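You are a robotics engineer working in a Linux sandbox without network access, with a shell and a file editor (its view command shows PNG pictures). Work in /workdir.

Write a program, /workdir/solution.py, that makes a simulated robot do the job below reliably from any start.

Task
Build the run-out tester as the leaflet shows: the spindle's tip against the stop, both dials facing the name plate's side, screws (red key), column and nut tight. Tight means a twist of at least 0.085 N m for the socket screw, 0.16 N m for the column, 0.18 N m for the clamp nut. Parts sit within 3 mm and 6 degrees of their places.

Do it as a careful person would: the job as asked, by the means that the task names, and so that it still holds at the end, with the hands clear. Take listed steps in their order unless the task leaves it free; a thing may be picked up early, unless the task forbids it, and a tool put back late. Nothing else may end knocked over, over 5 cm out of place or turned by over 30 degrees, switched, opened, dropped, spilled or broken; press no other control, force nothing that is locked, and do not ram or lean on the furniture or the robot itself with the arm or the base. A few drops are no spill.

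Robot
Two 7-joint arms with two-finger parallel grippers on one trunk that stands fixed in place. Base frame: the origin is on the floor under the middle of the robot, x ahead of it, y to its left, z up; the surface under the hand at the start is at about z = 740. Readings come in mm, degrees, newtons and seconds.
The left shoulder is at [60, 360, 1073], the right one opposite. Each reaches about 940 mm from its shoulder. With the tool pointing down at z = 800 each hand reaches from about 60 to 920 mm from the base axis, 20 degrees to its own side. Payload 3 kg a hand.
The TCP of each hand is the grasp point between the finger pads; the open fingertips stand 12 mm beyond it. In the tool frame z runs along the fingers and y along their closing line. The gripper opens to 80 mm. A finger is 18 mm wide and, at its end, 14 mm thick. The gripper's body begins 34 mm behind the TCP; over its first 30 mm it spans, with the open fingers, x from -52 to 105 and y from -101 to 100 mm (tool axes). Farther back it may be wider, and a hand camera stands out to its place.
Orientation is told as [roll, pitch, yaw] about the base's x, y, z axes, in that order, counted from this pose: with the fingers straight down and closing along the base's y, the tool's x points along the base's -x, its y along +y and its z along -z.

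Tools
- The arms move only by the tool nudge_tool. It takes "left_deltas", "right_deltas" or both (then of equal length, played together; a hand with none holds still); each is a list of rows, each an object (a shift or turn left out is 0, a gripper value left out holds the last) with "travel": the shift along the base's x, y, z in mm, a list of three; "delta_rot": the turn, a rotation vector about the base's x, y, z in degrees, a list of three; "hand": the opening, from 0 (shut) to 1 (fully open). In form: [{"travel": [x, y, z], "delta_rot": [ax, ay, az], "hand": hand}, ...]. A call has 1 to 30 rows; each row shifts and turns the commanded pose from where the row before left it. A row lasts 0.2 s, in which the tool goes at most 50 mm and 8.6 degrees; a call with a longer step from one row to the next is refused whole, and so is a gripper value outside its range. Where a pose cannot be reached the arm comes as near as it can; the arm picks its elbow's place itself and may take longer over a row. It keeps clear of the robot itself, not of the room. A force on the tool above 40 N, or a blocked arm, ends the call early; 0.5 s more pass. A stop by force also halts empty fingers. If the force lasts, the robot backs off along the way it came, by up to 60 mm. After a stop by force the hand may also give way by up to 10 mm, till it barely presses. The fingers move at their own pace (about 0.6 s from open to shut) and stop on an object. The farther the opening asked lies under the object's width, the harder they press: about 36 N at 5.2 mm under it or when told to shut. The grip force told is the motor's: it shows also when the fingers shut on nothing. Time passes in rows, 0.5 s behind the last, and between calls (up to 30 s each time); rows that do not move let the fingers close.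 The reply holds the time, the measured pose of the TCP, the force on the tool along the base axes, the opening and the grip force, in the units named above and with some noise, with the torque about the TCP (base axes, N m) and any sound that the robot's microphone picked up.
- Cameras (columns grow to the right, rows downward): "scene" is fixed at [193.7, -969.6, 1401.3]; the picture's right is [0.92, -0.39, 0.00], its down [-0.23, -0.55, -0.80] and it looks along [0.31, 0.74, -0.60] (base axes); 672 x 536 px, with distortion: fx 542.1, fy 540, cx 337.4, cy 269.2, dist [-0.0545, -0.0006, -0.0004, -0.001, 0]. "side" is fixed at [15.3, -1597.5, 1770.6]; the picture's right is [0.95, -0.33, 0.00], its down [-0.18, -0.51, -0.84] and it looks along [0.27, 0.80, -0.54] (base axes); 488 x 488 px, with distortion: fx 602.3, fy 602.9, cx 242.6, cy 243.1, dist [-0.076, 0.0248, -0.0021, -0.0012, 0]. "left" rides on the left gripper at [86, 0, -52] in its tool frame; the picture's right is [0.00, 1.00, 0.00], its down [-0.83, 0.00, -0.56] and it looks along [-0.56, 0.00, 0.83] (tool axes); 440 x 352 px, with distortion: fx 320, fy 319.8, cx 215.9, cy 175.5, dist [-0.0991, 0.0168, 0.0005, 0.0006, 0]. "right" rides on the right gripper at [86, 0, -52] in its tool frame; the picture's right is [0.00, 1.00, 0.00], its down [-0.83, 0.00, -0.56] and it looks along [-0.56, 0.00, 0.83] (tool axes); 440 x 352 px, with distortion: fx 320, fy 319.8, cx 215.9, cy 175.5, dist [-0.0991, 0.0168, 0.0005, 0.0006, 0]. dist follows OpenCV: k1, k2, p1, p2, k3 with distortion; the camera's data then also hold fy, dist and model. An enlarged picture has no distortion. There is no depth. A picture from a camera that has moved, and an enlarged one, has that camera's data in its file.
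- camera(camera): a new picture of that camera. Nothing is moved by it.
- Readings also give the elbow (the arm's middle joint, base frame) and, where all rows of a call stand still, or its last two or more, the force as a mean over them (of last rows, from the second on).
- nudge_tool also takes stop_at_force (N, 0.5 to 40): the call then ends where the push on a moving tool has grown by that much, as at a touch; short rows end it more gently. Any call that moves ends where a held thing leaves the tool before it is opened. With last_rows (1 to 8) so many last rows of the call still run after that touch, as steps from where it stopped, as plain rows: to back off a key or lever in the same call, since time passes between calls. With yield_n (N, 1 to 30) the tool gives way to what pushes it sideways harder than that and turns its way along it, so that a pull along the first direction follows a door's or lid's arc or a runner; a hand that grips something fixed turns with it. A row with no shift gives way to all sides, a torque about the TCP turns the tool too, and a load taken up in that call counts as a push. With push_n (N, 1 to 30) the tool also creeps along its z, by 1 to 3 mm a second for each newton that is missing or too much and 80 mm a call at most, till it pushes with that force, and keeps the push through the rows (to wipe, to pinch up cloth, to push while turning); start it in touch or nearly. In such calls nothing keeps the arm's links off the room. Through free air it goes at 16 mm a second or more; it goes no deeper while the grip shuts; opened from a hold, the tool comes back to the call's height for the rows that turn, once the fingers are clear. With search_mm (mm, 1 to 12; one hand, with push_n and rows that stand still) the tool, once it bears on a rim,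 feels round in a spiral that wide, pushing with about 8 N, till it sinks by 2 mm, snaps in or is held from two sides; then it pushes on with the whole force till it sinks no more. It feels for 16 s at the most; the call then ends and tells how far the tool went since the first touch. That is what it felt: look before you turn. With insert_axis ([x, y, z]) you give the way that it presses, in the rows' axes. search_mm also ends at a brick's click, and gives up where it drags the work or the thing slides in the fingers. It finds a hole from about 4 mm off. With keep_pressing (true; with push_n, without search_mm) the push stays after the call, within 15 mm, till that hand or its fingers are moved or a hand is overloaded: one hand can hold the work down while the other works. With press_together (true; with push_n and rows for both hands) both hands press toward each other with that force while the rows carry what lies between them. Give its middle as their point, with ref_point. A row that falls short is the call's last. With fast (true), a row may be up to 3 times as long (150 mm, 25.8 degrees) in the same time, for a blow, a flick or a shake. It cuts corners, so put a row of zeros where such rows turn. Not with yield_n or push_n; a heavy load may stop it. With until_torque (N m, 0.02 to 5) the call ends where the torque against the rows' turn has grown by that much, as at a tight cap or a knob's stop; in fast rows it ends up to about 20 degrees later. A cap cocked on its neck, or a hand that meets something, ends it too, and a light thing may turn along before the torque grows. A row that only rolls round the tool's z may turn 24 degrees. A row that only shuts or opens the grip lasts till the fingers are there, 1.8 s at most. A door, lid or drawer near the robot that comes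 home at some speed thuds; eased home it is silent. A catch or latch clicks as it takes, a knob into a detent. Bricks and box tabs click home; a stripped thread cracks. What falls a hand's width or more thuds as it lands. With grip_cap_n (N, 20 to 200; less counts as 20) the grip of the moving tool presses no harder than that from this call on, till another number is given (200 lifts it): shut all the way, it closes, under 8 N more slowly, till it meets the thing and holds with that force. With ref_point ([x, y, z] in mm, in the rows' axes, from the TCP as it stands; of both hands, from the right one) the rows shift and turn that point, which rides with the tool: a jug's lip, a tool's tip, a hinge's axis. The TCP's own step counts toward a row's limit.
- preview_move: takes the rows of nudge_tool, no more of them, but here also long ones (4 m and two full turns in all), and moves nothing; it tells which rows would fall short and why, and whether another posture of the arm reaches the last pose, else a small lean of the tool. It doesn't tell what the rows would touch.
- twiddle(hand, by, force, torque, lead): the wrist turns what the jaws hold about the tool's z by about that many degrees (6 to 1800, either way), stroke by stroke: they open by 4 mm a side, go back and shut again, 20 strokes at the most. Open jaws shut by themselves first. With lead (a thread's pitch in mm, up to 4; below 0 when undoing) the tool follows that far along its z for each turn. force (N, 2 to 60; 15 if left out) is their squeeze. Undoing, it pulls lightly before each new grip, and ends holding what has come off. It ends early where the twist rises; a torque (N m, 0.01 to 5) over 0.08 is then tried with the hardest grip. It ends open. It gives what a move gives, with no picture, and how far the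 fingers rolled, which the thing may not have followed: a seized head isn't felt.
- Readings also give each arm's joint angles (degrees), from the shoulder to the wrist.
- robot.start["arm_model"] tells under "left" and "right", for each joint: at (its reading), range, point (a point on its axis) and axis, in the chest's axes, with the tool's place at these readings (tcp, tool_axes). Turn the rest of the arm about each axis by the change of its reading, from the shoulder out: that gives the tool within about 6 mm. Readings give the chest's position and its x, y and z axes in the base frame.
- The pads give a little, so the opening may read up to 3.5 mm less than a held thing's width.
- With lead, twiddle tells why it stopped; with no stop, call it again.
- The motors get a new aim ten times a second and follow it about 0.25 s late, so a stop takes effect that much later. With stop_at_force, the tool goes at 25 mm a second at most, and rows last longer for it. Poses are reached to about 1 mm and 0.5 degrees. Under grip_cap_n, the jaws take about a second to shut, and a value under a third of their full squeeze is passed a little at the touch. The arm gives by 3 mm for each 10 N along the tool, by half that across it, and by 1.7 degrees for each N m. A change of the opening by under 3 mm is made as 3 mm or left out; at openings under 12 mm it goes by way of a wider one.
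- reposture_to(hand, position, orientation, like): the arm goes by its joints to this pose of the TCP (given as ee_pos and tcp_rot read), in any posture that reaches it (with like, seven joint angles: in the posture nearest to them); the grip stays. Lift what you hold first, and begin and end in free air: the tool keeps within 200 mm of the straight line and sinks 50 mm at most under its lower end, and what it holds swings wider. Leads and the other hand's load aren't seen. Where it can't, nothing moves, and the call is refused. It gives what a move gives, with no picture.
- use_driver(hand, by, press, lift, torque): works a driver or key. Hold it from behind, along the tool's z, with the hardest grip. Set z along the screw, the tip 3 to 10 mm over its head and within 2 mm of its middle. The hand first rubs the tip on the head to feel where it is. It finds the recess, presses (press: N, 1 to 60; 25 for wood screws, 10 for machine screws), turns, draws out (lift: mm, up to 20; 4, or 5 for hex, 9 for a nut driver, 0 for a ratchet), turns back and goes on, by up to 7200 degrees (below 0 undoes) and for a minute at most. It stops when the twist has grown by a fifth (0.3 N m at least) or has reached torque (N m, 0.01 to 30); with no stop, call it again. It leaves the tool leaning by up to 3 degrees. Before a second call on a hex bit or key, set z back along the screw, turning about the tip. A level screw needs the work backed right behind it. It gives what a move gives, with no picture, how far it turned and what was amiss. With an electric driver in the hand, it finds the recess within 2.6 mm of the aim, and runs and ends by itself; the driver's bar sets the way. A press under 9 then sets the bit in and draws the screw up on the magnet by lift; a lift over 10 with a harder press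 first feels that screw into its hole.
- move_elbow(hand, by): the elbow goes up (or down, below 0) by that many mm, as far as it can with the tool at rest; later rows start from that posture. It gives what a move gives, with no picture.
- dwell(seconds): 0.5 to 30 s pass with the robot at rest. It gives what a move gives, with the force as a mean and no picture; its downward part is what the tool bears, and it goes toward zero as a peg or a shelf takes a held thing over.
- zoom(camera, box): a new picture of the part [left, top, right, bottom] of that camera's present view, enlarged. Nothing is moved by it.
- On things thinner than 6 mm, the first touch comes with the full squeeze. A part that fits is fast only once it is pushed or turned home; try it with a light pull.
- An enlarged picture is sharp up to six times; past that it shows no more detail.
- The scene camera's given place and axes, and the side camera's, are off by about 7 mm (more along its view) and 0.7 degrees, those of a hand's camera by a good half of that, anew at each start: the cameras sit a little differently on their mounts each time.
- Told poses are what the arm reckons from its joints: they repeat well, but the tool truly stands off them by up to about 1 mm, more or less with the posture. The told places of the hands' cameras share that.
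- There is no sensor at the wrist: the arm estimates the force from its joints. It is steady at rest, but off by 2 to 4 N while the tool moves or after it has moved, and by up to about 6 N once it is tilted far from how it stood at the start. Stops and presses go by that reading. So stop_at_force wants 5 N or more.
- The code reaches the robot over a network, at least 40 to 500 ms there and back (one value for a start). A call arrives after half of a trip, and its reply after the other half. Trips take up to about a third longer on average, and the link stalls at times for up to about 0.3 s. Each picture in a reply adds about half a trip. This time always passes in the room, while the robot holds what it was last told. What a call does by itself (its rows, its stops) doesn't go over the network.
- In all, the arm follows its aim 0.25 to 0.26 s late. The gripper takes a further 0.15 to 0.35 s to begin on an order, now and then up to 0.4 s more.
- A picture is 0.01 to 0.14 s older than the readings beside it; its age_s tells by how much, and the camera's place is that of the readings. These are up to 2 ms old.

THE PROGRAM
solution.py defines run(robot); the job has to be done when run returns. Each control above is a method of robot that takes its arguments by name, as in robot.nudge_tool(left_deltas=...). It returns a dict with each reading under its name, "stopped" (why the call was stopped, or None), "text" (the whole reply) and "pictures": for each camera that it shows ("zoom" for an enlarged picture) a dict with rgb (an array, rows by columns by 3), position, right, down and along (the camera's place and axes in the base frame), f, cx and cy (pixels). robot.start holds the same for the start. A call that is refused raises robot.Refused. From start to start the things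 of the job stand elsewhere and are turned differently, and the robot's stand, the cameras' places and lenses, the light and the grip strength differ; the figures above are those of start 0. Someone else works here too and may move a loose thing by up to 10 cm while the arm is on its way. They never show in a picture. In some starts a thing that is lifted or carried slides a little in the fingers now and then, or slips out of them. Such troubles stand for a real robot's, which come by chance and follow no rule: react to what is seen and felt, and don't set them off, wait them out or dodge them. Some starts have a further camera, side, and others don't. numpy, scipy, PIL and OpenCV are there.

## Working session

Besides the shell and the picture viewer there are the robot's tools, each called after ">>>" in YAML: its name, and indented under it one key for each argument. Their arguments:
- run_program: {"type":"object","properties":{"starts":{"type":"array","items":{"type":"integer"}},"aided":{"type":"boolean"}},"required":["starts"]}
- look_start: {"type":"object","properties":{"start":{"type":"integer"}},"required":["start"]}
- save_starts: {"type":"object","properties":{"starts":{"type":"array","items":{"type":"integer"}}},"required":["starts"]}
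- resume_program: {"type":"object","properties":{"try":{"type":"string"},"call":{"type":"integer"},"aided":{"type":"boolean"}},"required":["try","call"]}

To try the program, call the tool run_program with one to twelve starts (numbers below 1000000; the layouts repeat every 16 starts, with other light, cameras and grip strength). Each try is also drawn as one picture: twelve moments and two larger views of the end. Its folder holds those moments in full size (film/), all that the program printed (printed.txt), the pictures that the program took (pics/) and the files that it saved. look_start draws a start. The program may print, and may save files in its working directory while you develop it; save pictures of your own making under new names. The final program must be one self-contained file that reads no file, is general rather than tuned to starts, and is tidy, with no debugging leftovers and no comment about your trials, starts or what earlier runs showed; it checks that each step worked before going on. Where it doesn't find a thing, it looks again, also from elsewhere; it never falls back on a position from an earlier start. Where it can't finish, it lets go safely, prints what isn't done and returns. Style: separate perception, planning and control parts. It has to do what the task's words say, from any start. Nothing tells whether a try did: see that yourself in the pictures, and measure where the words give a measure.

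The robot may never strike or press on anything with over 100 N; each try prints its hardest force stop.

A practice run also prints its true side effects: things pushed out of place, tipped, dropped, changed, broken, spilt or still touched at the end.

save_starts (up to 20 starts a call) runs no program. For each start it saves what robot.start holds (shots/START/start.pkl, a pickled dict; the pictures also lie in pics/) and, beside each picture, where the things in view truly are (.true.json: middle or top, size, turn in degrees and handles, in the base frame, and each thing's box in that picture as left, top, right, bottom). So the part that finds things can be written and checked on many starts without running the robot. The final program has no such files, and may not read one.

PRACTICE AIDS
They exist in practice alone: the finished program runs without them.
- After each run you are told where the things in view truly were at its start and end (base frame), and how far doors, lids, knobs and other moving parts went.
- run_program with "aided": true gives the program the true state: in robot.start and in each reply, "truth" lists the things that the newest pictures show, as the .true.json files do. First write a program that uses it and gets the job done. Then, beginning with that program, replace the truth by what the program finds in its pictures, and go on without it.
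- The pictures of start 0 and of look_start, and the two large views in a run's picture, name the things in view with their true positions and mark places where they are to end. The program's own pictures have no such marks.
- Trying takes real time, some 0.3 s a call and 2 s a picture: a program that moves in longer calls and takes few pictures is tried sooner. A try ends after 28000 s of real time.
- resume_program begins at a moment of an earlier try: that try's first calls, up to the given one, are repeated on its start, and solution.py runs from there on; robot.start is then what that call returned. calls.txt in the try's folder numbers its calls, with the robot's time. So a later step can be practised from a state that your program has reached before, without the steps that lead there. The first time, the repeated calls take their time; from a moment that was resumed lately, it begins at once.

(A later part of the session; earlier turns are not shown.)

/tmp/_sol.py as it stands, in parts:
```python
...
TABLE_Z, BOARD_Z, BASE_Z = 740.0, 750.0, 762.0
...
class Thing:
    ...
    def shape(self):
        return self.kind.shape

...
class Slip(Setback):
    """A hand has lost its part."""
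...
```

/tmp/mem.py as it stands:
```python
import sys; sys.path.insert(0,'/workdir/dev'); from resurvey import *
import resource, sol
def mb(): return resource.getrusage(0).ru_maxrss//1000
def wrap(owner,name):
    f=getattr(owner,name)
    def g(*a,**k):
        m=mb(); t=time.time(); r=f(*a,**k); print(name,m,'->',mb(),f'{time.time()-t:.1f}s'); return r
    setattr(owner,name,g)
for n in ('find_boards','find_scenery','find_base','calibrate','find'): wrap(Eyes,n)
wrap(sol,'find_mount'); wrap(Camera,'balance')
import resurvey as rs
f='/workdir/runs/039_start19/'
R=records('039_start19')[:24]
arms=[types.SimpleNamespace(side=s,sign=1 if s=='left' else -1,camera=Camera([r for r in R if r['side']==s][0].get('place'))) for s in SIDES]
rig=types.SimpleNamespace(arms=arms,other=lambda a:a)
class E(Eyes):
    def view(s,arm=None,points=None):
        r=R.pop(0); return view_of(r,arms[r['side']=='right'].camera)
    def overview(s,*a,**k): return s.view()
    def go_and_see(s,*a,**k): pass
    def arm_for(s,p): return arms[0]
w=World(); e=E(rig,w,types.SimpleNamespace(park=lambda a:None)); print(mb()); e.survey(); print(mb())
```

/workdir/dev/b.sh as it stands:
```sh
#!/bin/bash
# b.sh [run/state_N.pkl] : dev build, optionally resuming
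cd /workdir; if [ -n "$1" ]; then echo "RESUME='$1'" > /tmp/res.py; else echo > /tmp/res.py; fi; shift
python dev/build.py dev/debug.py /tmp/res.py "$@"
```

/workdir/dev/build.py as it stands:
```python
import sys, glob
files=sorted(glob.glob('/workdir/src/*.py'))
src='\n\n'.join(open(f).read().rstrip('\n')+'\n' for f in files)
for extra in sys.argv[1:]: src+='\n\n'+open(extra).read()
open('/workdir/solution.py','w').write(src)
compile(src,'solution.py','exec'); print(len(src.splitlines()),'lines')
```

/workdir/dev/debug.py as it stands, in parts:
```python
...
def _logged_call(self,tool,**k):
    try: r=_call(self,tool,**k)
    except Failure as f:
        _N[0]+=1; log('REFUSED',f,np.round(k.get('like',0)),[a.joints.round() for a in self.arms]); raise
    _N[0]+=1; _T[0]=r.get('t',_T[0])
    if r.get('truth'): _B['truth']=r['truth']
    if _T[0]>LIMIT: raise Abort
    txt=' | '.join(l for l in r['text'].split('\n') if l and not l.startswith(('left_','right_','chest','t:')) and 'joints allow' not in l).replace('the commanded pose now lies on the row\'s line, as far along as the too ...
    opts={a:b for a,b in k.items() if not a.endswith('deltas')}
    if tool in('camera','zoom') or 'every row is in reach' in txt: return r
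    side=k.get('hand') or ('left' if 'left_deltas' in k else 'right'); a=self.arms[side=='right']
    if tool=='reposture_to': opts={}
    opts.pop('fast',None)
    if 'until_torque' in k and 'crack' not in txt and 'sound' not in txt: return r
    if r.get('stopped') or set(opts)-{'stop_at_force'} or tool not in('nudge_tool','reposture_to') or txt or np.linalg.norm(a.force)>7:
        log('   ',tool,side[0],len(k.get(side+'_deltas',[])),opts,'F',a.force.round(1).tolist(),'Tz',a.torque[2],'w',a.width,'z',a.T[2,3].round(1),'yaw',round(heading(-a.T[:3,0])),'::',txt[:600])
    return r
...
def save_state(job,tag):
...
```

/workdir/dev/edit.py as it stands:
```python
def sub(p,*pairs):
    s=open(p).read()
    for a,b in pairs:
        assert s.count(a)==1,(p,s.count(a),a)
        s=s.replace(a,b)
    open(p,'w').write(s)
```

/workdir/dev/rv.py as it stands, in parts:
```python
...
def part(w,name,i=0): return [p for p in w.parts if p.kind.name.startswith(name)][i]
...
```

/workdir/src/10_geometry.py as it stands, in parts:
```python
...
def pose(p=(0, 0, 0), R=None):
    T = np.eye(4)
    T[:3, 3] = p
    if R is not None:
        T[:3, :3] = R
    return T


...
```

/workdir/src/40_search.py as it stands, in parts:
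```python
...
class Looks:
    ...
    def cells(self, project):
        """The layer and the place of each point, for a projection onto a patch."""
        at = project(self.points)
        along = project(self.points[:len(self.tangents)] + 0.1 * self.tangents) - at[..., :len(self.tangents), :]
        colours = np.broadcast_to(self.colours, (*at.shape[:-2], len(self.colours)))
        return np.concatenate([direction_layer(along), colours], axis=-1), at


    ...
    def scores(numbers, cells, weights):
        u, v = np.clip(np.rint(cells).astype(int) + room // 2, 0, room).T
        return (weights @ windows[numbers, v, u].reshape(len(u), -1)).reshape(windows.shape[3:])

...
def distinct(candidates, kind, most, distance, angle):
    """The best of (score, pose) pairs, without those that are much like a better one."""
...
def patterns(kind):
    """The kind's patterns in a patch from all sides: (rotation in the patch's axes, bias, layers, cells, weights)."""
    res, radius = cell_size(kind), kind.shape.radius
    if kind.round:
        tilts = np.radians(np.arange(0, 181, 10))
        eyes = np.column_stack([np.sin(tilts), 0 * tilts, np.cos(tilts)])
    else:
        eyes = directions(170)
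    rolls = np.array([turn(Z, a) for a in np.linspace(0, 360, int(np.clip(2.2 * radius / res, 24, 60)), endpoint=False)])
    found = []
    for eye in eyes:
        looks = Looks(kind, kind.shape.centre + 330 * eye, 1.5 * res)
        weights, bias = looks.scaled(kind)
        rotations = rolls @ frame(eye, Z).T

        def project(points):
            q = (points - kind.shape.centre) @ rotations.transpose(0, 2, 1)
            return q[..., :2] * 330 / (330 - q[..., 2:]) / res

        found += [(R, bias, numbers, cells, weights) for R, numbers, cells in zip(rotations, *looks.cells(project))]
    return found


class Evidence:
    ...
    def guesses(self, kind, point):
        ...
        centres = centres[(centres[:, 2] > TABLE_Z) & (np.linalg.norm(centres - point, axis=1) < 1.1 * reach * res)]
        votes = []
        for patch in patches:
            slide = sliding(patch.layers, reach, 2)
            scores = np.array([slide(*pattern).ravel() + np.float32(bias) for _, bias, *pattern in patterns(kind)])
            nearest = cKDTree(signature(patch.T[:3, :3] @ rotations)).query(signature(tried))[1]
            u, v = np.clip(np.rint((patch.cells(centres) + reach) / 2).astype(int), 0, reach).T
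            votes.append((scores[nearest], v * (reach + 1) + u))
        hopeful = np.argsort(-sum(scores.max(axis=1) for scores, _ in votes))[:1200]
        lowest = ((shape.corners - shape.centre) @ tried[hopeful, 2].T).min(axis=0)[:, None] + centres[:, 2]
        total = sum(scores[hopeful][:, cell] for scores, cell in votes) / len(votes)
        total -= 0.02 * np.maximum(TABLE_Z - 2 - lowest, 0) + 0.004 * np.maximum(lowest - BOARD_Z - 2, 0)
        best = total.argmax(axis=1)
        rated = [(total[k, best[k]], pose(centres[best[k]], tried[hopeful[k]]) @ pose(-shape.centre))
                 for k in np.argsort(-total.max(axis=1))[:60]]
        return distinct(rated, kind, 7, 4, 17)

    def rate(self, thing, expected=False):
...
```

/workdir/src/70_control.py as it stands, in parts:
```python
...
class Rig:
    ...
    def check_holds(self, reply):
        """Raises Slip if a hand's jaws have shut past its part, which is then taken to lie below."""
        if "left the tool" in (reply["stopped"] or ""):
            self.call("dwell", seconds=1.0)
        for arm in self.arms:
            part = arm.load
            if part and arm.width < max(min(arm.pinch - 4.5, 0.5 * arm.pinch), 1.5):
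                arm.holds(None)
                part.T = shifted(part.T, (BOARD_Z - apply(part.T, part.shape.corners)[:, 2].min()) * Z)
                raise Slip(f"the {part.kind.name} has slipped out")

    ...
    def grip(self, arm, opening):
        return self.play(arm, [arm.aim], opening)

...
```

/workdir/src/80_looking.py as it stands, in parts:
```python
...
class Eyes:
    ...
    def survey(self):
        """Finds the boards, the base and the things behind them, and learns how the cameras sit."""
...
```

```bash
cd /workdir && python - <<'EOF'
import sys; sys.path.insert(0,'dev')
from edit import sub
sub('dev/debug.py',("and 'joints allow' not in l)","and 'joints allow' not in l and not l.startswith('stops so far'))"))
sub('src/70_control.py',('''        """Raises Slip if a hand's jaws have shut past its part, which is then taken to lie below."""''','''        """Raises Slip if a hand's jaws have shut past its part. They open again, and the part is taken to be below."""'''),
('''                raise Slip(''','''                self.grip(arm, max(arm.pinch, 12))
                raise Slip('''))
EOF
ls runs | sed 's/_.*//' | uniq -c | awk '$1>=7{printf "%s:%s ",$2,$1}'; echo; for r in $(ls runs | sed 's/_.*//' | uniq -c | awk '$1>=7{print $2}' | tail -5); do for d in runs/${r}_*; do [ -f $d/log.txt ] && echo -n "$(stat -c %y $d/start.pkl | cut -c12-16)-$(stat -c %y $d/log.txt | cut -c12-16) $(tail -1 $d/log.txt | cut -d']' -f1 | cut -d' ' -f2-); "; done; echo; done
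```

```text
007:8 008:8 030:7 031:7 032:7 038:7 039:7 
16:40-16:46 t208 c41; 16:39-16:47 t259 c43; 16:39-16:46 t221 c48; 16:39-16:46 t237 c42; 16:39-16:45 t188 c40; 16:40-16:46 t196 c43; 16:40-16:46 t230 c50; 
16:53-16:59 t195 c45; 16:53-17:00 t221 c43; 16:53-17:01 t245 c58; 16:53-17:01 t242 c43; 16:53-17:00 t211 c40; 16:53-16:59 t189 c39; 16:53-17:00 t215 c45; 
18:03-19:48 t2608 c410; 18:04-19:28 t2314 c515; 18:03-20:04 t2516 c272; 18:04-19:30 t2064 c128; 18:04-19:40 t2134 c192; 18:03-19:50 t2603 c318; 18:03-19:36 t2602 c307; 
22:42-00:05 t1787 c150; 22:41-00:10 t2076 c204; 22:41-00:32 t3002 c491; 22:42-00:16 t3005 c573; 22:42-00:03 t1545 c143; 22:41-00:40 t2169 c204; 22:41-23:33 t1602 c287; 
02:03-02:29 t929 c194; 02:03-02:44 t994 c182; 02:03-02:31 t859 c173; 02:03-02:28 t830 c131; 02:03-02:03 t0 c0; 02:03-02:32 t857 c127; 02:03-02:35 t826 c127; 
```

```bash
cd /workdir && python - <<'EOF'
import sys; sys.path.insert(0,'dev')
from edit import sub
sub('src/40_search.py',('''        hopeful = np.argsort(-sum(scores.max(axis=1) for scores, _ in votes))[:1200]
        lowest = ((shape.corners - shape.centre) @ tried[hopeful, 2].T).min(axis=0)[:, None] + centres[:, 2]
        total = sum(scores[hopeful][:, cell] for scores, cell in votes) / len(votes)
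        total -= 0.02 * np.maximum(TABLE_Z - 2 - lowest, 0) + 0.004 * np.maximum(lowest - BOARD_Z - 2, 0)
        best = total.argmax(axis=1)
        rated = [(total[k, best[k]], pose(centres[best[k]], tried[hopeful[k]]) @ pose(-shape.centre))
                 for k in np.argsort(-total.max(axis=1))[:60]]
        return distinct(rated, kind, 7, 4, 17)
''','''
        def placed(k):
            lowest = ((shape.corners - shape.centre) @ tried[k, 2]).min() + centres[:, 2]
            total = sum(scores[k, cell] for scores, cell in votes) / len(votes)
            total -= 0.02 * np.maximum(TABLE_Z - 2 - lowest, 0) + 0.004 * np.maximum(lowest - BOARD_Z - 2, 0)
            return total.max(), pose(centres[total.argmax()], tried[k]) @ pose(-shape.centre)

        hopeful = np.argsort(-sum(scores.max(axis=1) for scores, _ in votes))[:1200]
        return distinct(sorted(map(placed, hopeful), key=lambda rated: -rated[0])[:60], kind, 7, 4, 17)
'''),
('''        found += [(R, bias, numbers, cells, weights) for R, numbers, cells in zip(rotations, *looks.cells(project))]
''','''        layers, cells = looks.cells(project)
        found += [(R, bias, *pattern, weights) for R, *pattern in zip(rotations, layers.astype(np.int8), cells.astype(np.float16))]
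'''))
EOF
python /tmp/mem.py | tail -5
```

```text
find_base 242 -> 242 0.5s
calibrate 242 -> 242 5.3s
find 242 -> 294 7.8s
find 294 -> 294 18.9s
294
```

```bash
cd /workdir
cat > dev/x_surv.py <<'EOF'
def main(job):
    job.survey(); save_state(job,'done')
EOF
dev/b.sh "" dev/x_surv.py; (nohup bash -c 'for i in $(seq 400); do echo $(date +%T) $(free -m | awk "/Mem/{print \$3}") $(pgrep -fc "python") ; sleep 3; done' > /tmp/memlog 2>&1 &)
```

```text
3673 lines
```

>>> run_program:
  starts: [16,18,20,22,24,25,26,27,28,29,30,31]
  aided: true

```text
start 16: the program ran to its end; ended at 73 s after 42 calls; force stops 0; side effects: none; picture: runs/040_start16/film.png
truly, at the start (base frame, mm): tester base middle [395.0, -119.0, 751.0], turned 90.0 degrees; vee block middle [475.0, 267.0, 767.0], turned -101.0 degrees; vee block middle [272.0, 173.0, 767.0], turned 28.0 degrees; end stop middle [441.0, 128.0, 782.0], turned -95.0 degrees; guide rod middle [436.0, 68.0, 800.0], turned -95.0 degrees; test spindle middle [528.0, 146.0, 770.0], turned 172.0 degrees; height sleeve middle [442.0, -300.0, 775.0], turned 127.0 degrees; gauge arm middle [325.0, -364.0, 766.0], turned -179.0 degrees; thrust washer middle [258.0, -363.0, 752.0], turned 160.0 degrees; dial indicator middle [480.0, -353.0, 759.0], turned 11.0 degrees; dial indicator middle [413.0, -548.0, 759.0], turned -137.0 degrees; socket screw middle [375.0, 236.0, 754.0], turned 131.0 degrees; socket screw middle [382.0, 200.0, 754.0], turned 50.0 degrees; column middle [363.0, -467.0, 762.0], turned 143.0 degrees; clamp nut middle [296.0, -497.0, 760.0], turned 92.0 degrees; gauge board middle [418.0, -417.0, 768.0], turned -89.0 degrees
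truly, at the end (base frame, mm): tester base middle [395.0, -119.0, 751.0], turned 90.0 degrees; vee block middle [475.0, 267.0, 767.0], turned -101.0 degrees; vee block middle [272.0, 173.0, 767.0], turned 28.0 degrees; end stop middle [441.0, 128.0, 782.0], turned -95.0 degrees; guide rod middle [436.0, 68.0, 800.0], turned -95.0 degrees; test spindle middle [528.0, 146.0, 770.0], turned 172.0 degrees; height sleeve middle [442.0, -300.0, 775.0], turned 127.0 degrees; gauge arm middle [325.0, -364.0, 766.0], turned -179.0 degrees; thrust washer middle [258.0, -363.0, 752.0], turned 160.0 degrees; dial indicator middle [480.0, -353.0, 759.0], turned 11.0 degrees; dial indicator middle [413.0, -548.0, 759.0], turned -137.0 degrees; socket screw middle [375.0, 236.0, 754.0], turned 131.0 degrees; socket screw middle [382.0, 200.0, 754.0], turned 50.0 degrees; column middle [363.0, -467.0, 762.0], turned 143.0 degrees; clamp nut middle [296.0, -497.0, 760.0], turned 92.0 degrees; red tee key middle [322.0, 78.0, 806.0], turned -95.0 degrees

start 18: the program ran to its end; ended at 71 s after 41 calls; force stops 0; side effects: none; picture: runs/040_start18/film.png
truly, at the start (base frame, mm): tester base middle [450.0, 22.0, 751.0], turned 127.0 degrees; vee block middle [593.0, 346.0, 747.0], turned 23.0 degrees; vee block middle [380.0, 380.0, 767.0], turned -25.0 degrees; end stop middle [430.0, 291.0, 782.0], turned -91.0 degrees; guide rod middle [429.0, 231.0, 800.0], turned -91.0 degrees; test spindle middle [515.0, 315.0, 770.0], turned 38.0 degrees; height sleeve middle [566.0, -176.0, 775.0], turned -130.0 degrees; gauge arm middle [322.0, -213.0, 766.0], turned 180.0 degrees; thrust washer middle [257.0, -133.0, 751.0], turned 114.0 degrees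; dial indicator middle [595.0, -347.0, 758.0], turned 178.0 degrees; dial indicator middle [436.0, -400.0, 761.0], turned 46.0 degrees; socket screw middle [443.0, 431.0, 754.0], turned 105.0 degrees; socket screw middle [474.0, 384.0, 754.0], turned 72.0 degrees; column middle [487.0, -414.0, 756.0], turned -145.0 degrees; clamp nut middle [289.0, -316.0, 760.0], turned -51.0 degrees; gauge board middle [414.0, -267.0, 768.0], turned -90.0 degrees
truly, at the end (base frame, mm): tester base middle [450.0, 22.0, 751.0], turned 127.0 degrees; vee block middle [593.0, 346.0, 747.0], turned 23.0 degrees; vee block middle [380.0, 380.0, 767.0], turned -25.0 degrees; end stop middle [430.0, 291.0, 782.0], turned -91.0 degrees; guide rod middle [429.0, 231.0, 800.0], turned -91.0 degrees; test spindle middle [515.0, 315.0, 770.0], turned 38.0 degrees; height sleeve middle [566.0, -176.0, 775.0], turned -130.0 degrees; gauge arm middle [322.0, -213.0, 766.0], turned 180.0 degrees; thrust washer middle [257.0, -133.0, 751.0], turned 114.0 degrees; dial indicator middle [595.0, -347.0, 758.0], turned 178.0 degrees; dial indicator middle [436.0, -400.0, 761.0], turned 46.0 degrees; socket screw middle [443.0, 431.0, 754.0], turned 105.0 degrees; socket screw middle [474.0, 384.0, 754.0], turned 72.0 degrees; column middle [487.0, -414.0, 756.0], turned -145.0 degrees; clamp nut middle [289.0, -316.0, 760.0], turned -51.0 degrees; red tee key middle [314.0, 232.0, 806.0], turned -91.0 degrees

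start 20: the program ran to its end; ended at 66 s after 41 calls; force stops 0; side effects: none; picture: runs/040_start20/film.png
truly, at the start (base frame, mm): tester base middle [451.0, 73.0, 751.0], turned 9.0 degrees; vee block middle [308.0, 297.0, 757.0], turned 4.0 degrees; vee block middle [359.0, 392.0, 767.0], turned 3.0 degrees; end stop middle [505.0, 336.0, 782.0], turned -87.0 degrees; guide rod middle [509.0, 277.0, 800.0], turned -87.0 degrees; test spindle middle [589.0, 367.0, 770.0], turned 49.0 degrees; height sleeve middle [528.0, -274.0, 775.0], turned -147.0 degrees; gauge arm middle [399.0, -188.0, 766.0], turned 177.0 degrees; thrust washer middle [494.0, -82.0, 744.0], turned -156.0 degrees; dial indicator middle [285.0, -132.0, 749.0], turned 144.0 degrees; dial indicator middle [667.0, -95.0, 749.0], turned 46.0 degrees; socket screw middle [431.0, 450.0, 754.0], turned 108.0 degrees; socket screw middle [481.0, 410.0, 754.0], turned -137.0 degrees; column middle [407.0, -390.0, 756.0], turned -66.0 degrees; clamp nut middle [341.0, -365.0, 760.0], turned 141.0 degrees; red tee key middle [394.0, 270.0, 806.0], turned -87.0 degrees
truly, at the end (base frame, mm): tester base middle [451.0, 73.0, 751.0], turned 9.0 degrees; vee block middle [308.0, 297.0, 757.0], turned 4.0 degrees; vee block middle [359.0, 392.0, 767.0], turned 3.0 degrees; end stop middle [505.0, 336.0, 782.0], turned -87.0 degrees; guide rod middle [509.0, 277.0, 800.0], turned -87.0 degrees; test spindle middle [589.0, 367.0, 770.0], turned 49.0 degrees; height sleeve middle [528.0, -274.0, 775.0], turned -147.0 degrees; gauge arm middle [399.0, -188.0, 766.0], turned 177.0 degrees; thrust washer middle [494.0, -82.0, 744.0], turned -156.0 degrees; dial indicator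 middle [285.0, -132.0, 749.0], turned 144.0 degrees; dial indicator middle [667.0, -95.0, 749.0], turned 46.0 degrees; socket screw middle [431.0, 450.0, 754.0], turned 108.0 degrees; socket screw middle [481.0, 410.0, 754.0], turned -137.0 degrees; column middle [407.0, -390.0, 756.0], turned -66.0 degrees; clamp nut middle [341.0, -365.0, 760.0], turned 141.0 degrees; red tee key middle [394.0, 270.0, 806.0], turned -87.0 degrees

start 22: the program ran to its end; ended at 79 s after 41 calls; force stops 0; side effects: none; picture: runs/040_start22/film.png
truly, at the start (base frame, mm): tester base middle [561.0, -5.0, 751.0], turned -175.0 degrees; vee block middle [389.0, 191.0, 767.0], turned 57.0 degrees; vee block middle [539.0, 463.0, 767.0], turned 18.0 degrees; end stop middle [542.0, 299.0, 782.0], turned -83.0 degrees; guide rod middle [549.0, 239.0, 800.0], turned -83.0 degrees; test spindle middle [623.0, 334.0, 770.0], turned -174.0 degrees; height sleeve middle [483.0, -406.0, 775.0], turned -61.0 degrees; gauge arm middle [423.0, -260.0, 766.0], turned 180.0 degrees; thrust washer middle [370.0, -134.0, 744.0], turned 105.0 degrees; dial indicator middle [686.0, -302.0, 756.0], turned 105.0 degrees; dial indicator middle [359.0, -254.0, 760.0], turned 114.0 degrees; socket screw middle [574.0, 392.0, 754.0], turned 134.0 degrees; socket screw middle [470.0, 326.0, 754.0], turned -163.0 degrees; column middle [563.0, -435.0, 761.0], turned -122.0 degrees; clamp nut middle [386.0, -385.0, 760.0], turned -22.0 degrees; red tee key middle [435.0, 225.0, 806.0], turned -83.0 degrees
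truly, at the end (base frame, mm): tester base middle [561.0, -5.0, 751.0], turned -175.0 degrees; vee block middle [389.0, 191.0, 767.0], turned 57.0 degrees; vee block middle [539.0, 463.0, 767.0], turned 18.0 degrees; end stop middle [542.0, 299.0, 782.0], turned -83.0 degrees; guide rod middle [549.0, 239.0, 800.0], turned -83.0 degrees; test spindle middle [623.0, 334.0, 770.0], turned -174.0 degrees; height sleeve middle [483.0, -406.0, 775.0], turned -61.0 degrees; gauge arm middle [423.0, -260.0, 766.0], turned 180.0 degrees; thrust washer middle [370.0, -134.0, 744.0], turned 105.0 degrees; dial indicator middle [686.0, -302.0, 756.0], turned 105.0 degrees; dial indicator middle [359.0, -254.0, 760.0], turned 114.0 degrees; socket screw middle [574.0, 392.0, 754.0], turned 134.0 degrees; socket screw middle [470.0, 326.0, 754.0], turned -163.0 degrees; column middle [563.0, -435.0, 761.0], turned -122.0 degrees; clamp nut middle [386.0, -385.0, 760.0], turned -22.0 degrees; navy work t-shirt middle [792.0, 103.0, 784.0], its own corners (two of the hem, then the upper outer ends) [[698.0, 94.0, 743.0], [802.0, 121.0, 742.0], [711.0, -26.0, 752.0], [723.0, 162.0, 741.0]], the middle of its top edge [902.0, 70.0, 745.0], 12% lying open

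start 24: the program ran to its end; ended at 66 s after 41 calls; force stops 0; side effects: none; picture: runs/040_start24/film.png
truly, at the start (base frame, mm): tester base middle [527.0, -5.0, 751.0], turned 99.0 degrees; vee block middle [608.0, 386.0, 767.0], turned -1.0 degrees; vee block middle [352.0, 289.0, 765.0], turned 55.0 degrees; end stop middle [541.0, 284.0, 782.0], turned -97.0 degrees; guide rod middle [534.0, 225.0, 800.0], turned -97.0 degrees; test spindle middle [628.0, 299.0, 770.0], turned 35.0 degrees; height sleeve middle [684.0, -331.0, 765.0], turned 112.0 degrees; gauge arm middle [424.0, -226.0, 766.0], turned -179.0 degrees; thrust washer middle [347.0, -364.0, 749.0], turned -56.0 degrees; dial indicator middle [714.0, -276.0, 749.0], turned 35.0 degrees; dial indicator middle [375.0, -236.0, 764.0], turned 82.0 degrees; socket screw middle [506.0, 364.0, 754.0], turned -129.0 degrees; socket screw middle [514.0, 332.0, 754.0], turned -33.0 degrees; column middle [501.0, -350.0, 761.0], turned 143.0 degrees; clamp nut middle [425.0, -360.0, 760.0], turned -90.0 degrees; red tee key middle [420.0, 238.0, 806.0], turned -97.0 degrees
truly, at the end (base frame, mm): tester base middle [527.0, -5.0, 751.0], turned 99.0 degrees; vee block middle [608.0, 386.0, 767.0], turned -1.0 degrees; vee block middle [352.0, 289.0, 765.0], turned 55.0 degrees; end stop middle [541.0, 284.0, 782.0], turned -97.0 degrees; guide rod middle [534.0, 225.0, 800.0], turned -97.0 degrees; test spindle middle [628.0, 299.0, 770.0], turned 35.0 degrees; height sleeve middle [684.0, -331.0, 765.0], turned 112.0 degrees; gauge arm middle [424.0, -226.0, 766.0], turned -179.0 degrees; thrust washer middle [347.0, -364.0, 749.0], turned -56.0 degrees;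 dial indicator middle [714.0, -276.0, 749.0], turned 35.0 degrees; dial indicator middle [375.0, -236.0, 764.0], turned 82.0 degrees; socket screw middle [506.0, 364.0, 754.0], turned -129.0 degrees; socket screw middle [514.0, 332.0, 754.0], turned -33.0 degrees; column middle [501.0, -350.0, 761.0], turned 143.0 degrees; clamp nut middle [425.0, -360.0, 760.0], turned -90.0 degrees; red tee key middle [420.0, 238.0, 806.0], turned -97.0 degrees

start 25: the program ran to its end; ended at 79 s after 41 calls; force stops 0; side effects: none; picture: runs/040_start25/film.png
truly, at the start (base frame, mm): tester base middle [510.0, 56.0, 751.0], turned -12.0 degrees; vee block middle [491.0, 501.0, 767.0], turned -177.0 degrees; vee block middle [421.0, 398.0, 767.0], turned 89.0 degrees; end stop middle [566.0, 343.0, 782.0], turned -89.0 degrees; guide rod middle [567.0, 283.0, 800.0], turned -89.0 degrees; test spindle middle [650.0, 370.0, 770.0], turned 44.0 degrees; height sleeve middle [380.0, -379.0, 775.0], turned 48.0 degrees; gauge arm middle [402.0, -196.0, 766.0], turned 179.0 degrees; thrust washer middle [414.0, -281.0, 754.0], turned 109.0 degrees; dial indicator middle [649.0, -205.0, 759.0], turned 16.0 degrees; dial indicator middle [525.0, -130.0, 759.0], turned -80.0 degrees; socket screw middle [502.0, 413.0, 754.0], turned -88.0 degrees; socket screw middle [500.0, 376.0, 754.0], turned 178.0 degrees; column middle [471.0, -305.0, 761.0], turned 103.0 degrees; clamp nut middle [356.0, -319.0, 760.0], turned 91.0 degrees; red tee key middle [452.0, 280.0, 806.0], turned -89.0 degrees
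truly, at the end (base frame, mm): tester base middle [510.0, 56.0, 751.0], turned -12.0 degrees; vee block middle [491.0, 501.0, 767.0], turned -177.0 degrees; vee block middle [421.0, 398.0, 767.0], turned 89.0 degrees; end stop middle [566.0, 343.0, 782.0], turned -89.0 degrees; guide rod middle [567.0, 283.0, 800.0], turned -89.0 degrees; test spindle middle [650.0, 370.0, 770.0], turned 44.0 degrees; height sleeve middle [380.0, -379.0, 775.0], turned 48.0 degrees; gauge arm middle [402.0, -196.0, 766.0], turned 179.0 degrees; thrust washer middle [414.0, -281.0, 754.0], turned 109.0 degrees; dial indicator middle [649.0, -205.0, 759.0], turned 16.0 degrees; dial indicator middle [525.0, -130.0, 759.0], turned -80.0 degrees; socket screw middle [500.0, 376.0, 754.0], turned 178.0 degrees; column middle [471.0, -305.0, 761.0], turned 103.0 degrees; clamp nut middle [356.0, -319.0, 760.0], turned 91.0 degrees; red tee key middle [452.0, 280.0, 806.0], turned -89.0 degrees; navy work t-shirt middle [792.0, 153.0, 784.0], its own corners (two of the hem, then the upper outer ends) [[698.0, 144.0, 743.0], [802.0, 171.0, 742.0], [711.0, 24.0, 752.0], [723.0, 212.0, 741.0]], the middle of its top edge [902.0, 120.0, 745.0], 12% lying open

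start 26: the program ran to its end; ended at 73 s after 42 calls; force stops 0; side effects: none; picture: runs/040_start26/film.png
truly, at the start (base frame, mm): tester base middle [437.0, -49.0, 751.0], turned -146.0 degrees; vee block middle [367.0, 374.0, 767.0], turned -74.0 degrees; vee block middle [578.0, 308.0, 763.0], turned 78.0 degrees; end stop middle [432.0, 248.0, 782.0], turned -87.0 degrees; guide rod middle [435.0, 188.0, 800.0], turned -87.0 degrees; test spindle middle [516.0, 278.0, 770.0], turned 109.0 degrees; height sleeve middle [274.0, -370.0, 775.0], turned -44.0 degrees; gauge arm middle [317.0, -289.0, 766.0], turned 176.0 degrees; thrust washer middle [421.0, -479.0, 754.0], turned 44.0 degrees; dial indicator middle [273.0, -154.0, 749.0], turned 149.0 degrees; dial indicator middle [457.0, -392.0, 764.0], turned 18.0 degrees; socket screw middle [446.0, 387.0, 754.0], turned 31.0 degrees; socket screw middle [350.0, 289.0, 754.0], turned -115.0 degrees; column middle [476.0, -426.0, 761.0], turned 17.0 degrees; clamp nut middle [360.0, -397.0, 760.0], turned -57.0 degrees; run-out tester leaflet middle [737.0, -355.0, 873.0], turned -91.0 degrees
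truly, at the end (base frame, mm): tester base middle [437.0, -49.0, 751.0], turned -146.0 degrees; vee block middle [367.0, 374.0, 767.0], turned -74.0 degrees; vee block middle [578.0, 308.0, 763.0], turned 78.0 degrees; end stop middle [432.0, 248.0, 782.0], turned -87.0 degrees; guide rod middle [435.0, 188.0, 800.0], turned -87.0 degrees; test spindle middle [516.0, 278.0, 770.0], turned 109.0 degrees; height sleeve middle [274.0, -370.0, 775.0], turned -44.0 degrees; gauge arm middle [317.0, -289.0, 766.0], turned 176.0 degrees; thrust washer middle [421.0, -479.0, 754.0], turned 44.0 degrees; dial indicator middle [273.0, -154.0, 749.0], turned 149.0 degrees; dial indicator middle [457.0, -392.0, 764.0], turned 18.0 degrees; socket screw middle [446.0, 387.0, 754.0], turned 31.0 degrees; socket screw middle [350.0, 289.0, 754.0], turned -115.0 degrees; column middle [476.0, -426.0, 761.0], turned 17.0 degrees; clamp nut middle [360.0, -397.0, 760.0], turned -57.0 degrees; navy work t-shirt middle [692.0, 53.0, 784.0], its own corners (two of the hem, then the upper outer ends) [[598.0, 44.0, 743.0], [702.0, 71.0, 742.0], [611.0, -76.0, 752.0], [623.0, 112.0, 741.0]], the middle of its top edge [802.0, 20.0, 745.0], 12% lying open

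start 27: the program ran to its end; ended at 74 s after 41 calls; force stops 0; side effects: none; picture: runs/040_start27/film.png
truly, at the start (base frame, mm): tester base middle [444.0, 46.0, 751.0], turned -163.0 degrees; vee block middle [261.0, 524.0, 747.0], turned -32.0 degrees; vee block middle [396.0, 515.0, 762.0], turned 175.0 degrees; end stop middle [434.0, 333.0, 782.0], turned -89.0 degrees; guide rod middle [435.0, 273.0, 800.0], turned -89.0 degrees; test spindle middle [519.0, 359.0, 770.0], turned 43.0 degrees; height sleeve middle [486.0, -388.0, 754.0], turned -1.0 degrees; gauge arm middle [314.0, -164.0, 766.0], turned 179.0 degrees; thrust washer middle [508.0, -97.0, 754.0], turned 103.0 degrees; dial indicator middle [478.0, -297.0, 759.0], turned 177.0 degrees; dial indicator middle [257.0, -389.0, 749.0], turned -113.0 degrees; socket screw middle [455.0, 422.0, 754.0], turned 131.0 degrees; socket screw middle [370.0, 384.0, 754.0], turned 114.0 degrees; column middle [391.0, -332.0, 761.0], turned 20.0 degrees; clamp nut middle [368.0, -270.0, 760.0], turned 158.0 degrees; run-out tester leaflet middle [768.0, -233.0, 873.0], turned -74.0 degrees
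truly, at the end (base frame, mm): tester base middle [444.0, 46.0, 751.0], turned -163.0 degrees; vee block middle [261.0, 524.0, 747.0], turned -32.0 degrees; vee block middle [396.0, 515.0, 762.0], turned 175.0 degrees; end stop middle [434.0, 333.0, 782.0], turned -89.0 degrees; guide rod middle [435.0, 273.0, 800.0], turned -89.0 degrees; test spindle middle [519.0, 359.0, 770.0], turned 43.0 degrees; height sleeve middle [486.0, -388.0, 754.0], turned -1.0 degrees; gauge arm middle [314.0, -164.0, 766.0], turned 179.0 degrees; thrust washer middle [508.0, -97.0, 754.0], turned 103.0 degrees; dial indicator middle [478.0, -297.0, 759.0], turned 177.0 degrees; dial indicator middle [257.0, -389.0, 749.0], turned -113.0 degrees; socket screw middle [455.0, 422.0, 754.0], turned 131.0 degrees; socket screw middle [370.0, 384.0, 754.0], turned 114.0 degrees; column middle [391.0, -332.0, 761.0], turned 20.0 degrees; clamp nut middle [368.0, -270.0, 760.0], turned 158.0 degrees; navy work t-shirt middle [692.0, 153.0, 784.0], its own corners (two of the hem, then the upper outer ends) [[598.0, 144.0, 743.0], [702.0, 171.0, 742.0], [611.0, 24.0, 752.0], [623.0, 212.0, 741.0]], the middle of its top edge [802.0, 120.0, 745.0], 12% lying open

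start 28: the program ran to its end; ended at 65 s after 41 calls; force stops 0; side effects: none; picture: runs/040_start28/film.png
truly, at the start (base frame, mm): tester base middle [449.0, 22.0, 751.0], turned -12.0 degrees; vee block middle [621.0, 354.0, 763.0], turned 53.0 degrees; vee block middle [542.0, 437.0, 767.0], turned -69.0 degrees; end stop middle [478.0, 277.0, 782.0], turned -87.0 degrees; guide rod middle [481.0, 217.0, 800.0], turned -87.0 degrees; test spindle middle [561.0, 307.0, 770.0], turned 37.0 degrees; height sleeve middle [485.0, -115.0, 754.0], turned 3.0 degrees; gauge arm middle [354.0, -225.0, 766.0], turned 179.0 degrees; thrust washer middle [513.0, -243.0, 754.0], turned 43.0 degrees; dial indicator middle [595.0, -327.0, 759.0], turned -16.0 degrees; dial indicator middle [593.0, -152.0, 763.0], turned -107.0 degrees; socket screw middle [527.0, 397.0, 754.0], turned -20.0 degrees; socket screw middle [502.0, 350.0, 754.0], turned 159.0 degrees; column middle [404.0, -479.0, 751.0], turned -58.0 degrees; clamp nut middle [389.0, -351.0, 760.0], turned 13.0 degrees; red tee key middle [366.0, 211.0, 806.0], turned -87.0 degrees
truly, at the end (base frame, mm): tester base middle [449.0, 22.0, 751.0], turned -12.0 degrees; vee block middle [621.0, 354.0, 763.0], turned 53.0 degrees; vee block middle [542.0, 437.0, 767.0], turned -69.0 degrees; end stop middle [478.0, 277.0, 782.0], turned -87.0 degrees; guide rod middle [481.0, 217.0, 800.0], turned -87.0 degrees; test spindle middle [561.0, 307.0, 770.0], turned 37.0 degrees; height sleeve middle [485.0, -115.0, 754.0], turned 3.0 degrees; gauge arm middle [354.0, -225.0, 766.0], turned 179.0 degrees; thrust washer middle [513.0, -243.0, 754.0], turned 43.0 degrees; dial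 indicator middle [595.0, -327.0, 759.0], turned -16.0 degrees; dial indicator middle [593.0, -152.0, 763.0], turned -107.0 degrees; socket screw middle [527.0, 397.0, 754.0], turned -20.0 degrees; socket screw middle [502.0, 350.0, 754.0], turned 159.0 degrees; column middle [404.0, -479.0, 751.0], turned -58.0 degrees; clamp nut middle [389.0, -351.0, 760.0], turned 13.0 degrees; red tee key middle [366.0, 211.0, 806.0], turned -87.0 degrees

start 29: the program ran to its end; ended at 87 s after 41 calls; force stops 0; side effects: none; picture: runs/040_start29/film.png
truly, at the start (base frame, mm): tester base middle [457.0, 20.0, 751.0], turned -14.0 degrees; vee block middle [479.0, 357.0, 767.0], turned 167.0 degrees; vee block middle [387.0, 460.0, 767.0], turned -147.0 degrees; end stop middle [435.0, 297.0, 782.0], turned -95.0 degrees; guide rod middle [429.0, 238.0, 800.0], turned -95.0 degrees; test spindle middle [522.0, 314.0, 770.0], turned 33.0 degrees; height sleeve middle [471.0, -198.0, 775.0], turned -26.0 degrees; gauge arm middle [340.0, -206.0, 766.0], turned 176.0 degrees; thrust washer middle [445.0, -422.0, 744.0], turned 79.0 degrees; dial indicator middle [621.0, -309.0, 749.0], turned 171.0 degrees; dial indicator middle [475.0, -352.0, 759.0], turned 17.0 degrees; socket screw middle [517.0, 457.0, 744.0], turned -83.0 degrees; column middle [530.0, -481.0, 751.0], turned 93.0 degrees; clamp nut middle [330.0, -376.0, 760.0], turned -23.0 degrees; run-out tester leaflet middle [757.0, -337.0, 873.0], turned -84.0 degrees; red tee key middle [315.0, 249.0, 806.0], turned -95.0 degrees
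truly, at the end (base frame, mm): tester base middle [457.0, 20.0, 751.0], turned -14.0 degrees; vee block middle [479.0, 357.0, 767.0], turned 167.0 degrees; vee block middle [387.0, 460.0, 767.0], turned -147.0 degrees; end stop middle [435.0, 297.0, 782.0], turned -95.0 degrees; guide rod middle [429.0, 238.0, 800.0], turned -95.0 degrees; test spindle middle [522.0, 314.0, 770.0], turned 33.0 degrees; height sleeve middle [471.0, -198.0, 775.0], turned -26.0 degrees; gauge arm middle [340.0, -206.0, 766.0], turned 176.0 degrees; thrust washer middle [445.0, -422.0, 744.0], turned 79.0 degrees; dial indicator middle [621.0, -309.0, 749.0], turned 171.0 degrees; dial indicator middle [475.0, -352.0, 759.0], turned 17.0 degrees; socket screw middle [517.0, 457.0, 744.0], turned -83.0 degrees; column middle [530.0, -481.0, 751.0], turned 93.0 degrees; clamp nut middle [330.0, -376.0, 760.0], turned -23.0 degrees; red tee key middle [315.0, 249.0, 806.0], turned -95.0 degrees; gauge board middle [428.0, -266.0, 768.0], turned -94.0 degrees

start 30: the program ran to its end; ended at 69 s after 41 calls; force stops 0; side effects: none; picture: runs/040_start30/film.png
truly, at the start (base frame, mm): tester base middle [528.0, 27.0, 751.0], turned -69.0 degrees; vee block middle [372.0, 422.0, 767.0], turned -110.0 degrees; vee block middle [505.0, 475.0, 762.0], turned -180.0 degrees; end stop middle [549.0, 294.0, 782.0], turned -88.0 degrees; guide rod middle [551.0, 235.0, 800.0], turned -88.0 degrees; test spindle middle [633.0, 323.0, 770.0], turned 17.0 degrees; height sleeve middle [683.0, -272.0, 775.0], turned -84.0 degrees; gauge arm middle [439.0, -233.0, 766.0], turned 176.0 degrees; thrust washer middle [546.0, -170.0, 754.0], turned -80.0 degrees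; dial indicator middle [438.0, -401.0, 759.0], turned 109.0 degrees; dial indicator middle [512.0, -432.0, 756.0], turned -168.0 degrees; socket screw middle [474.0, 441.0, 754.0], turned 37.0 degrees; socket screw middle [527.0, 361.0, 754.0], turned -137.0 degrees; column middle [583.0, -424.0, 761.0], turned 68.0 degrees; clamp nut middle [377.0, -372.0, 760.0], turned 146.0 degrees; red tee key middle [436.0, 230.0, 806.0], turned -88.0 degrees
truly, at the end (base frame, mm): tester base middle [528.0, 27.0, 751.0], turned -69.0 degrees; vee block middle [372.0, 422.0, 767.0], turned -110.0 degrees; vee block middle [505.0, 475.0, 762.0], turned -180.0 degrees; end stop middle [549.0, 294.0, 782.0], turned -88.0 degrees; guide rod middle [551.0, 235.0, 800.0], turned -88.0 degrees; test spindle middle [633.0, 323.0, 770.0], turned 17.0 degrees; height sleeve middle [683.0, -272.0, 775.0], turned -84.0 degrees; gauge arm middle [439.0, -233.0, 766.0], turned 176.0 degrees; thrust washer middle [546.0, -170.0, 754.0], turned -80.0 degrees; dial indicator middle [438.0, -401.0, 759.0], turned 109.0 degrees; dial indicator middle [512.0, -432.0, 756.0], turned -168.0 degrees; socket screw middle [474.0, 441.0, 754.0], turned 37.0 degrees; socket screw middle [527.0, 361.0, 754.0], turned -137.0 degrees; column middle [583.0, -424.0, 761.0], turned 68.0 degrees; clamp nut middle [377.0, -372.0, 760.0], turned 146.0 degrees; navy work t-shirt middle [792.0, 103.0, 784.0], its own corners (two of the hem, then the upper outer ends) [[698.0, 94.0, 743.0], [802.0, 121.0, 742.0], [711.0, -26.0, 752.0], [723.0, 162.0, 741.0]], the middle of its top edge [902.0, 70.0, 745.0], 12% lying open

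start 31: the program ran to its end; ended at 80 s after 42 calls; force stops 0; side effects: none; picture: runs/040_start31/film.png
truly, at the start (base frame, mm): tester base middle [485.0, -37.0, 751.0], turned 141.0 degrees; vee block middle [402.0, 296.0, 767.0], turned -157.0 degrees; vee block middle [303.0, 360.0, 767.0], turned -139.0 degrees; end stop middle [492.0, 222.0, 782.0], turned -88.0 degrees; guide rod middle [495.0, 162.0, 800.0], turned -88.0 degrees; test spindle middle [576.0, 250.0, 770.0], turned 45.0 degrees; height sleeve middle [599.0, -327.0, 775.0], turned 146.0 degrees; gauge arm middle [371.0, -271.0, 766.0], turned 176.0 degrees; thrust washer middle [605.0, -404.0, 754.0], turned -65.0 degrees; dial indicator middle [279.0, -157.0, 749.0], turned 110.0 degrees; dial indicator middle [563.0, -460.0, 759.0], turned -116.0 degrees; socket screw middle [522.0, 400.0, 744.0], turned 22.0 degrees; socket screw middle [530.0, 336.0, 754.0], turned 86.0 degrees; column middle [445.0, -451.0, 759.0], turned -173.0 degrees; clamp nut middle [343.0, -469.0, 755.0], turned -44.0 degrees; red tee key middle [380.0, 157.0, 806.0], turned -88.0 degrees
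truly, at the end (base frame, mm): tester base middle [485.0, -37.0, 751.0], turned 141.0 degrees; vee block middle [402.0, 296.0, 767.0], turned -157.0 degrees; vee block middle [303.0, 360.0, 767.0], turned -139.0 degrees; end stop middle [492.0, 222.0, 782.0], turned -88.0 degrees; guide rod middle [495.0, 162.0, 800.0], turned -88.0 degrees; test spindle middle [576.0, 250.0, 770.0], turned 45.0 degrees; height sleeve middle [599.0, -327.0, 775.0], turned 146.0 degrees; gauge arm middle [371.0, -271.0, 766.0], turned 176.0 degrees; thrust washer middle [605.0, -404.0, 754.0], turned -65.0 degrees; dial indicator middle [279.0, -157.0, 749.0], turned 110.0 degrees; dial indicator middle [563.0, -460.0, 759.0], turned -116.0 degrees; socket screw middle [522.0, 400.0, 744.0], turned 22.0 degrees; socket screw middle [530.0, 336.0, 754.0], turned 86.0 degrees; column middle [445.0, -451.0, 759.0], turned -173.0 degrees; clamp nut middle [343.0, -469.0, 755.0], turned -44.0 degrees; red tee key middle [380.0, 157.0, 806.0], turned -88.0 degrees
```

```bash
cd /workdir; cat /tmp/memlog | awk 'NR%6==0' | head -40; ls -la --time-style=full-iso runs/040_*/log.txt | awk '{print $7,$9}'; grep -h survey runs/040_*/log.txt | head -14 | cut -c1-220; free -m; nproc
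```

```text
03:06:53 349 2
03:07:11 568 18
03:07:29 604 18
03:07:47 1010 34
03:08:06 1431 50
03:08:24 1499 50
03:08:42 1375 50
03:09:00 1408 50
03:09:19 1657 50
03:09:37 1767 50
03:09:56 1958 50
03:10:14 2144 50
03:10:33 2214 50
03:10:52 2433 50
03:11:11 2586 50
03:11:30 2607 50
03:11:48 2446 46
03:12:07 2462 46
03:12:26 2143 40
03:12:44 1926 35
03:13:03 1779 30
03:13:21 595 9
03:13:39 377 2
03:13:58 345 2
03:14:16 343 2
03:14:34 343 2
03:14:52 348 2
03:15:10 349 2
03:15:28 348 2
03:15:46 350 2
03:16:04 350 2
03:16:22 348 2
03:16:41 351 2
03:16:59 351 2
03:17:17 352 2
03:17:35 352 2
03:17:53 352 2
03:18:11 353 2
03:12:23.444299029 runs/040_start16/log.txt
03:11:33.744297213 runs/040_start18/log.txt
03:12:49.551979042 runs/040_start20/log.txt
03:13:29.716214528 runs/040_start22/log.txt
03:13:03.723794627 runs/040_start24/log.txt
03:13:18.879403304 runs/040_start25/log.txt
03:13:09.580626248 runs/040_start26/log.txt
03:13:11.408540089 runs/040_start27/log.txt
03:12:18.096298834 runs/040_start28/log.txt
03:13:21.641689789 runs/040_start29/log.txt
03:13:18.456301040 runs/040_start30/log.txt
03:12:41.708299839 runs/040_start31/log.txt
[0 t0 c0] ===== survey  0min
[42 t72 c50] survey [394.0, -118.8, 762.2] z[0.0, -0.0, 1.0] yaw90 [('gauge ', 1.63), ('key', 1.78), ('vee bl', 0.86), ('vee bl', 0.8), ('end st', 1.65), ('washer', 0.91), ('dial', 0.95), ('dial', 0.9), ('column', 0.94),
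[0 t0 c0] ===== survey  0min
[41 t70 c49] survey [450.1, 21.9, 762.1] z[0.0, 0.0, 1.0] yaw127 [('gauge ', 1.79), ('key', 1.78), ('vee bl', 1.13), ('vee bl', 0.81), ('end st', 1.61), ('washer', 0.93), ('dial', 0.66), ('dial', 0.54), ('column', 0.78),
[0 t0 c0] ===== survey  0min
[41 t66 c49] survey [450.5, 72.2, 762.2] z[-0.0, 0.0, 1.0] yaw9 [('gauge ', 1.67), ('key', 1.76), ('vee bl', 0.75), ('vee bl', 0.73), ('end st', 1.53), ('washer', 1.22), ('dial', 0.72), ('dial', 0.71), ('column', 0.55), 
[0 t0 c0] ===== survey  0min
[41 t78 c61] survey [560.8, -4.7, 762.4] z[-0.0, 0.0, 1.0] yaw-175 [('gauge ', 1.69), ('key', 1.82), ('vee bl', 0.91), ('vee bl', 0.69), ('end st', 1.61), ('washer', 1.39), ('dial', 0.87), ('dial', 0.0), ('column', 0.7),
[0 t0 c0] ===== survey  0min
[41 t66 c54] survey [526.7, -5.5, 761.9] z[0.0, -0.0, 1.0] yaw99 [('gauge ', 1.68), ('key', 1.76), ('vee bl', 0.92), ('vee bl', 0.85), ('end st', 1.61), ('washer', 1.43), ('dial', 0.79), ('dial', 0.68), ('column', 0.99),
[0 t0 c0] ===== survey  0min
[41 t78 c49] survey [509.6, 56.1, 762.6] z[-0.0, 0.0, 1.0] yaw-12 [('gauge ', 1.62), ('key', 1.83), ('vee bl', 0.85), ('vee bl', 0.68), ('end st', 1.65), ('washer', 1.44), ('dial', 0.92), ('dial', 0.75), ('column', 1.09)
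[0 t0 c0] ===== survey  0min
[42 t73 c51] survey [436.7, -48.1, 762.1] z[0.0, -0.0, 1.0] yaw-146 [('gauge ', 1.57), ('key', 1.83), ('vee bl', 0.92), ('vee bl', 0.84), ('end st', 1.66), ('washer', 1.49), ('dial', 0.88), ('dial', 0.68), ('column', 0.7
               total        used        free      shared  buff/cache   available
Mem:            3984         349        3648          13         220        3635
Swap:              0           0           0
2
```

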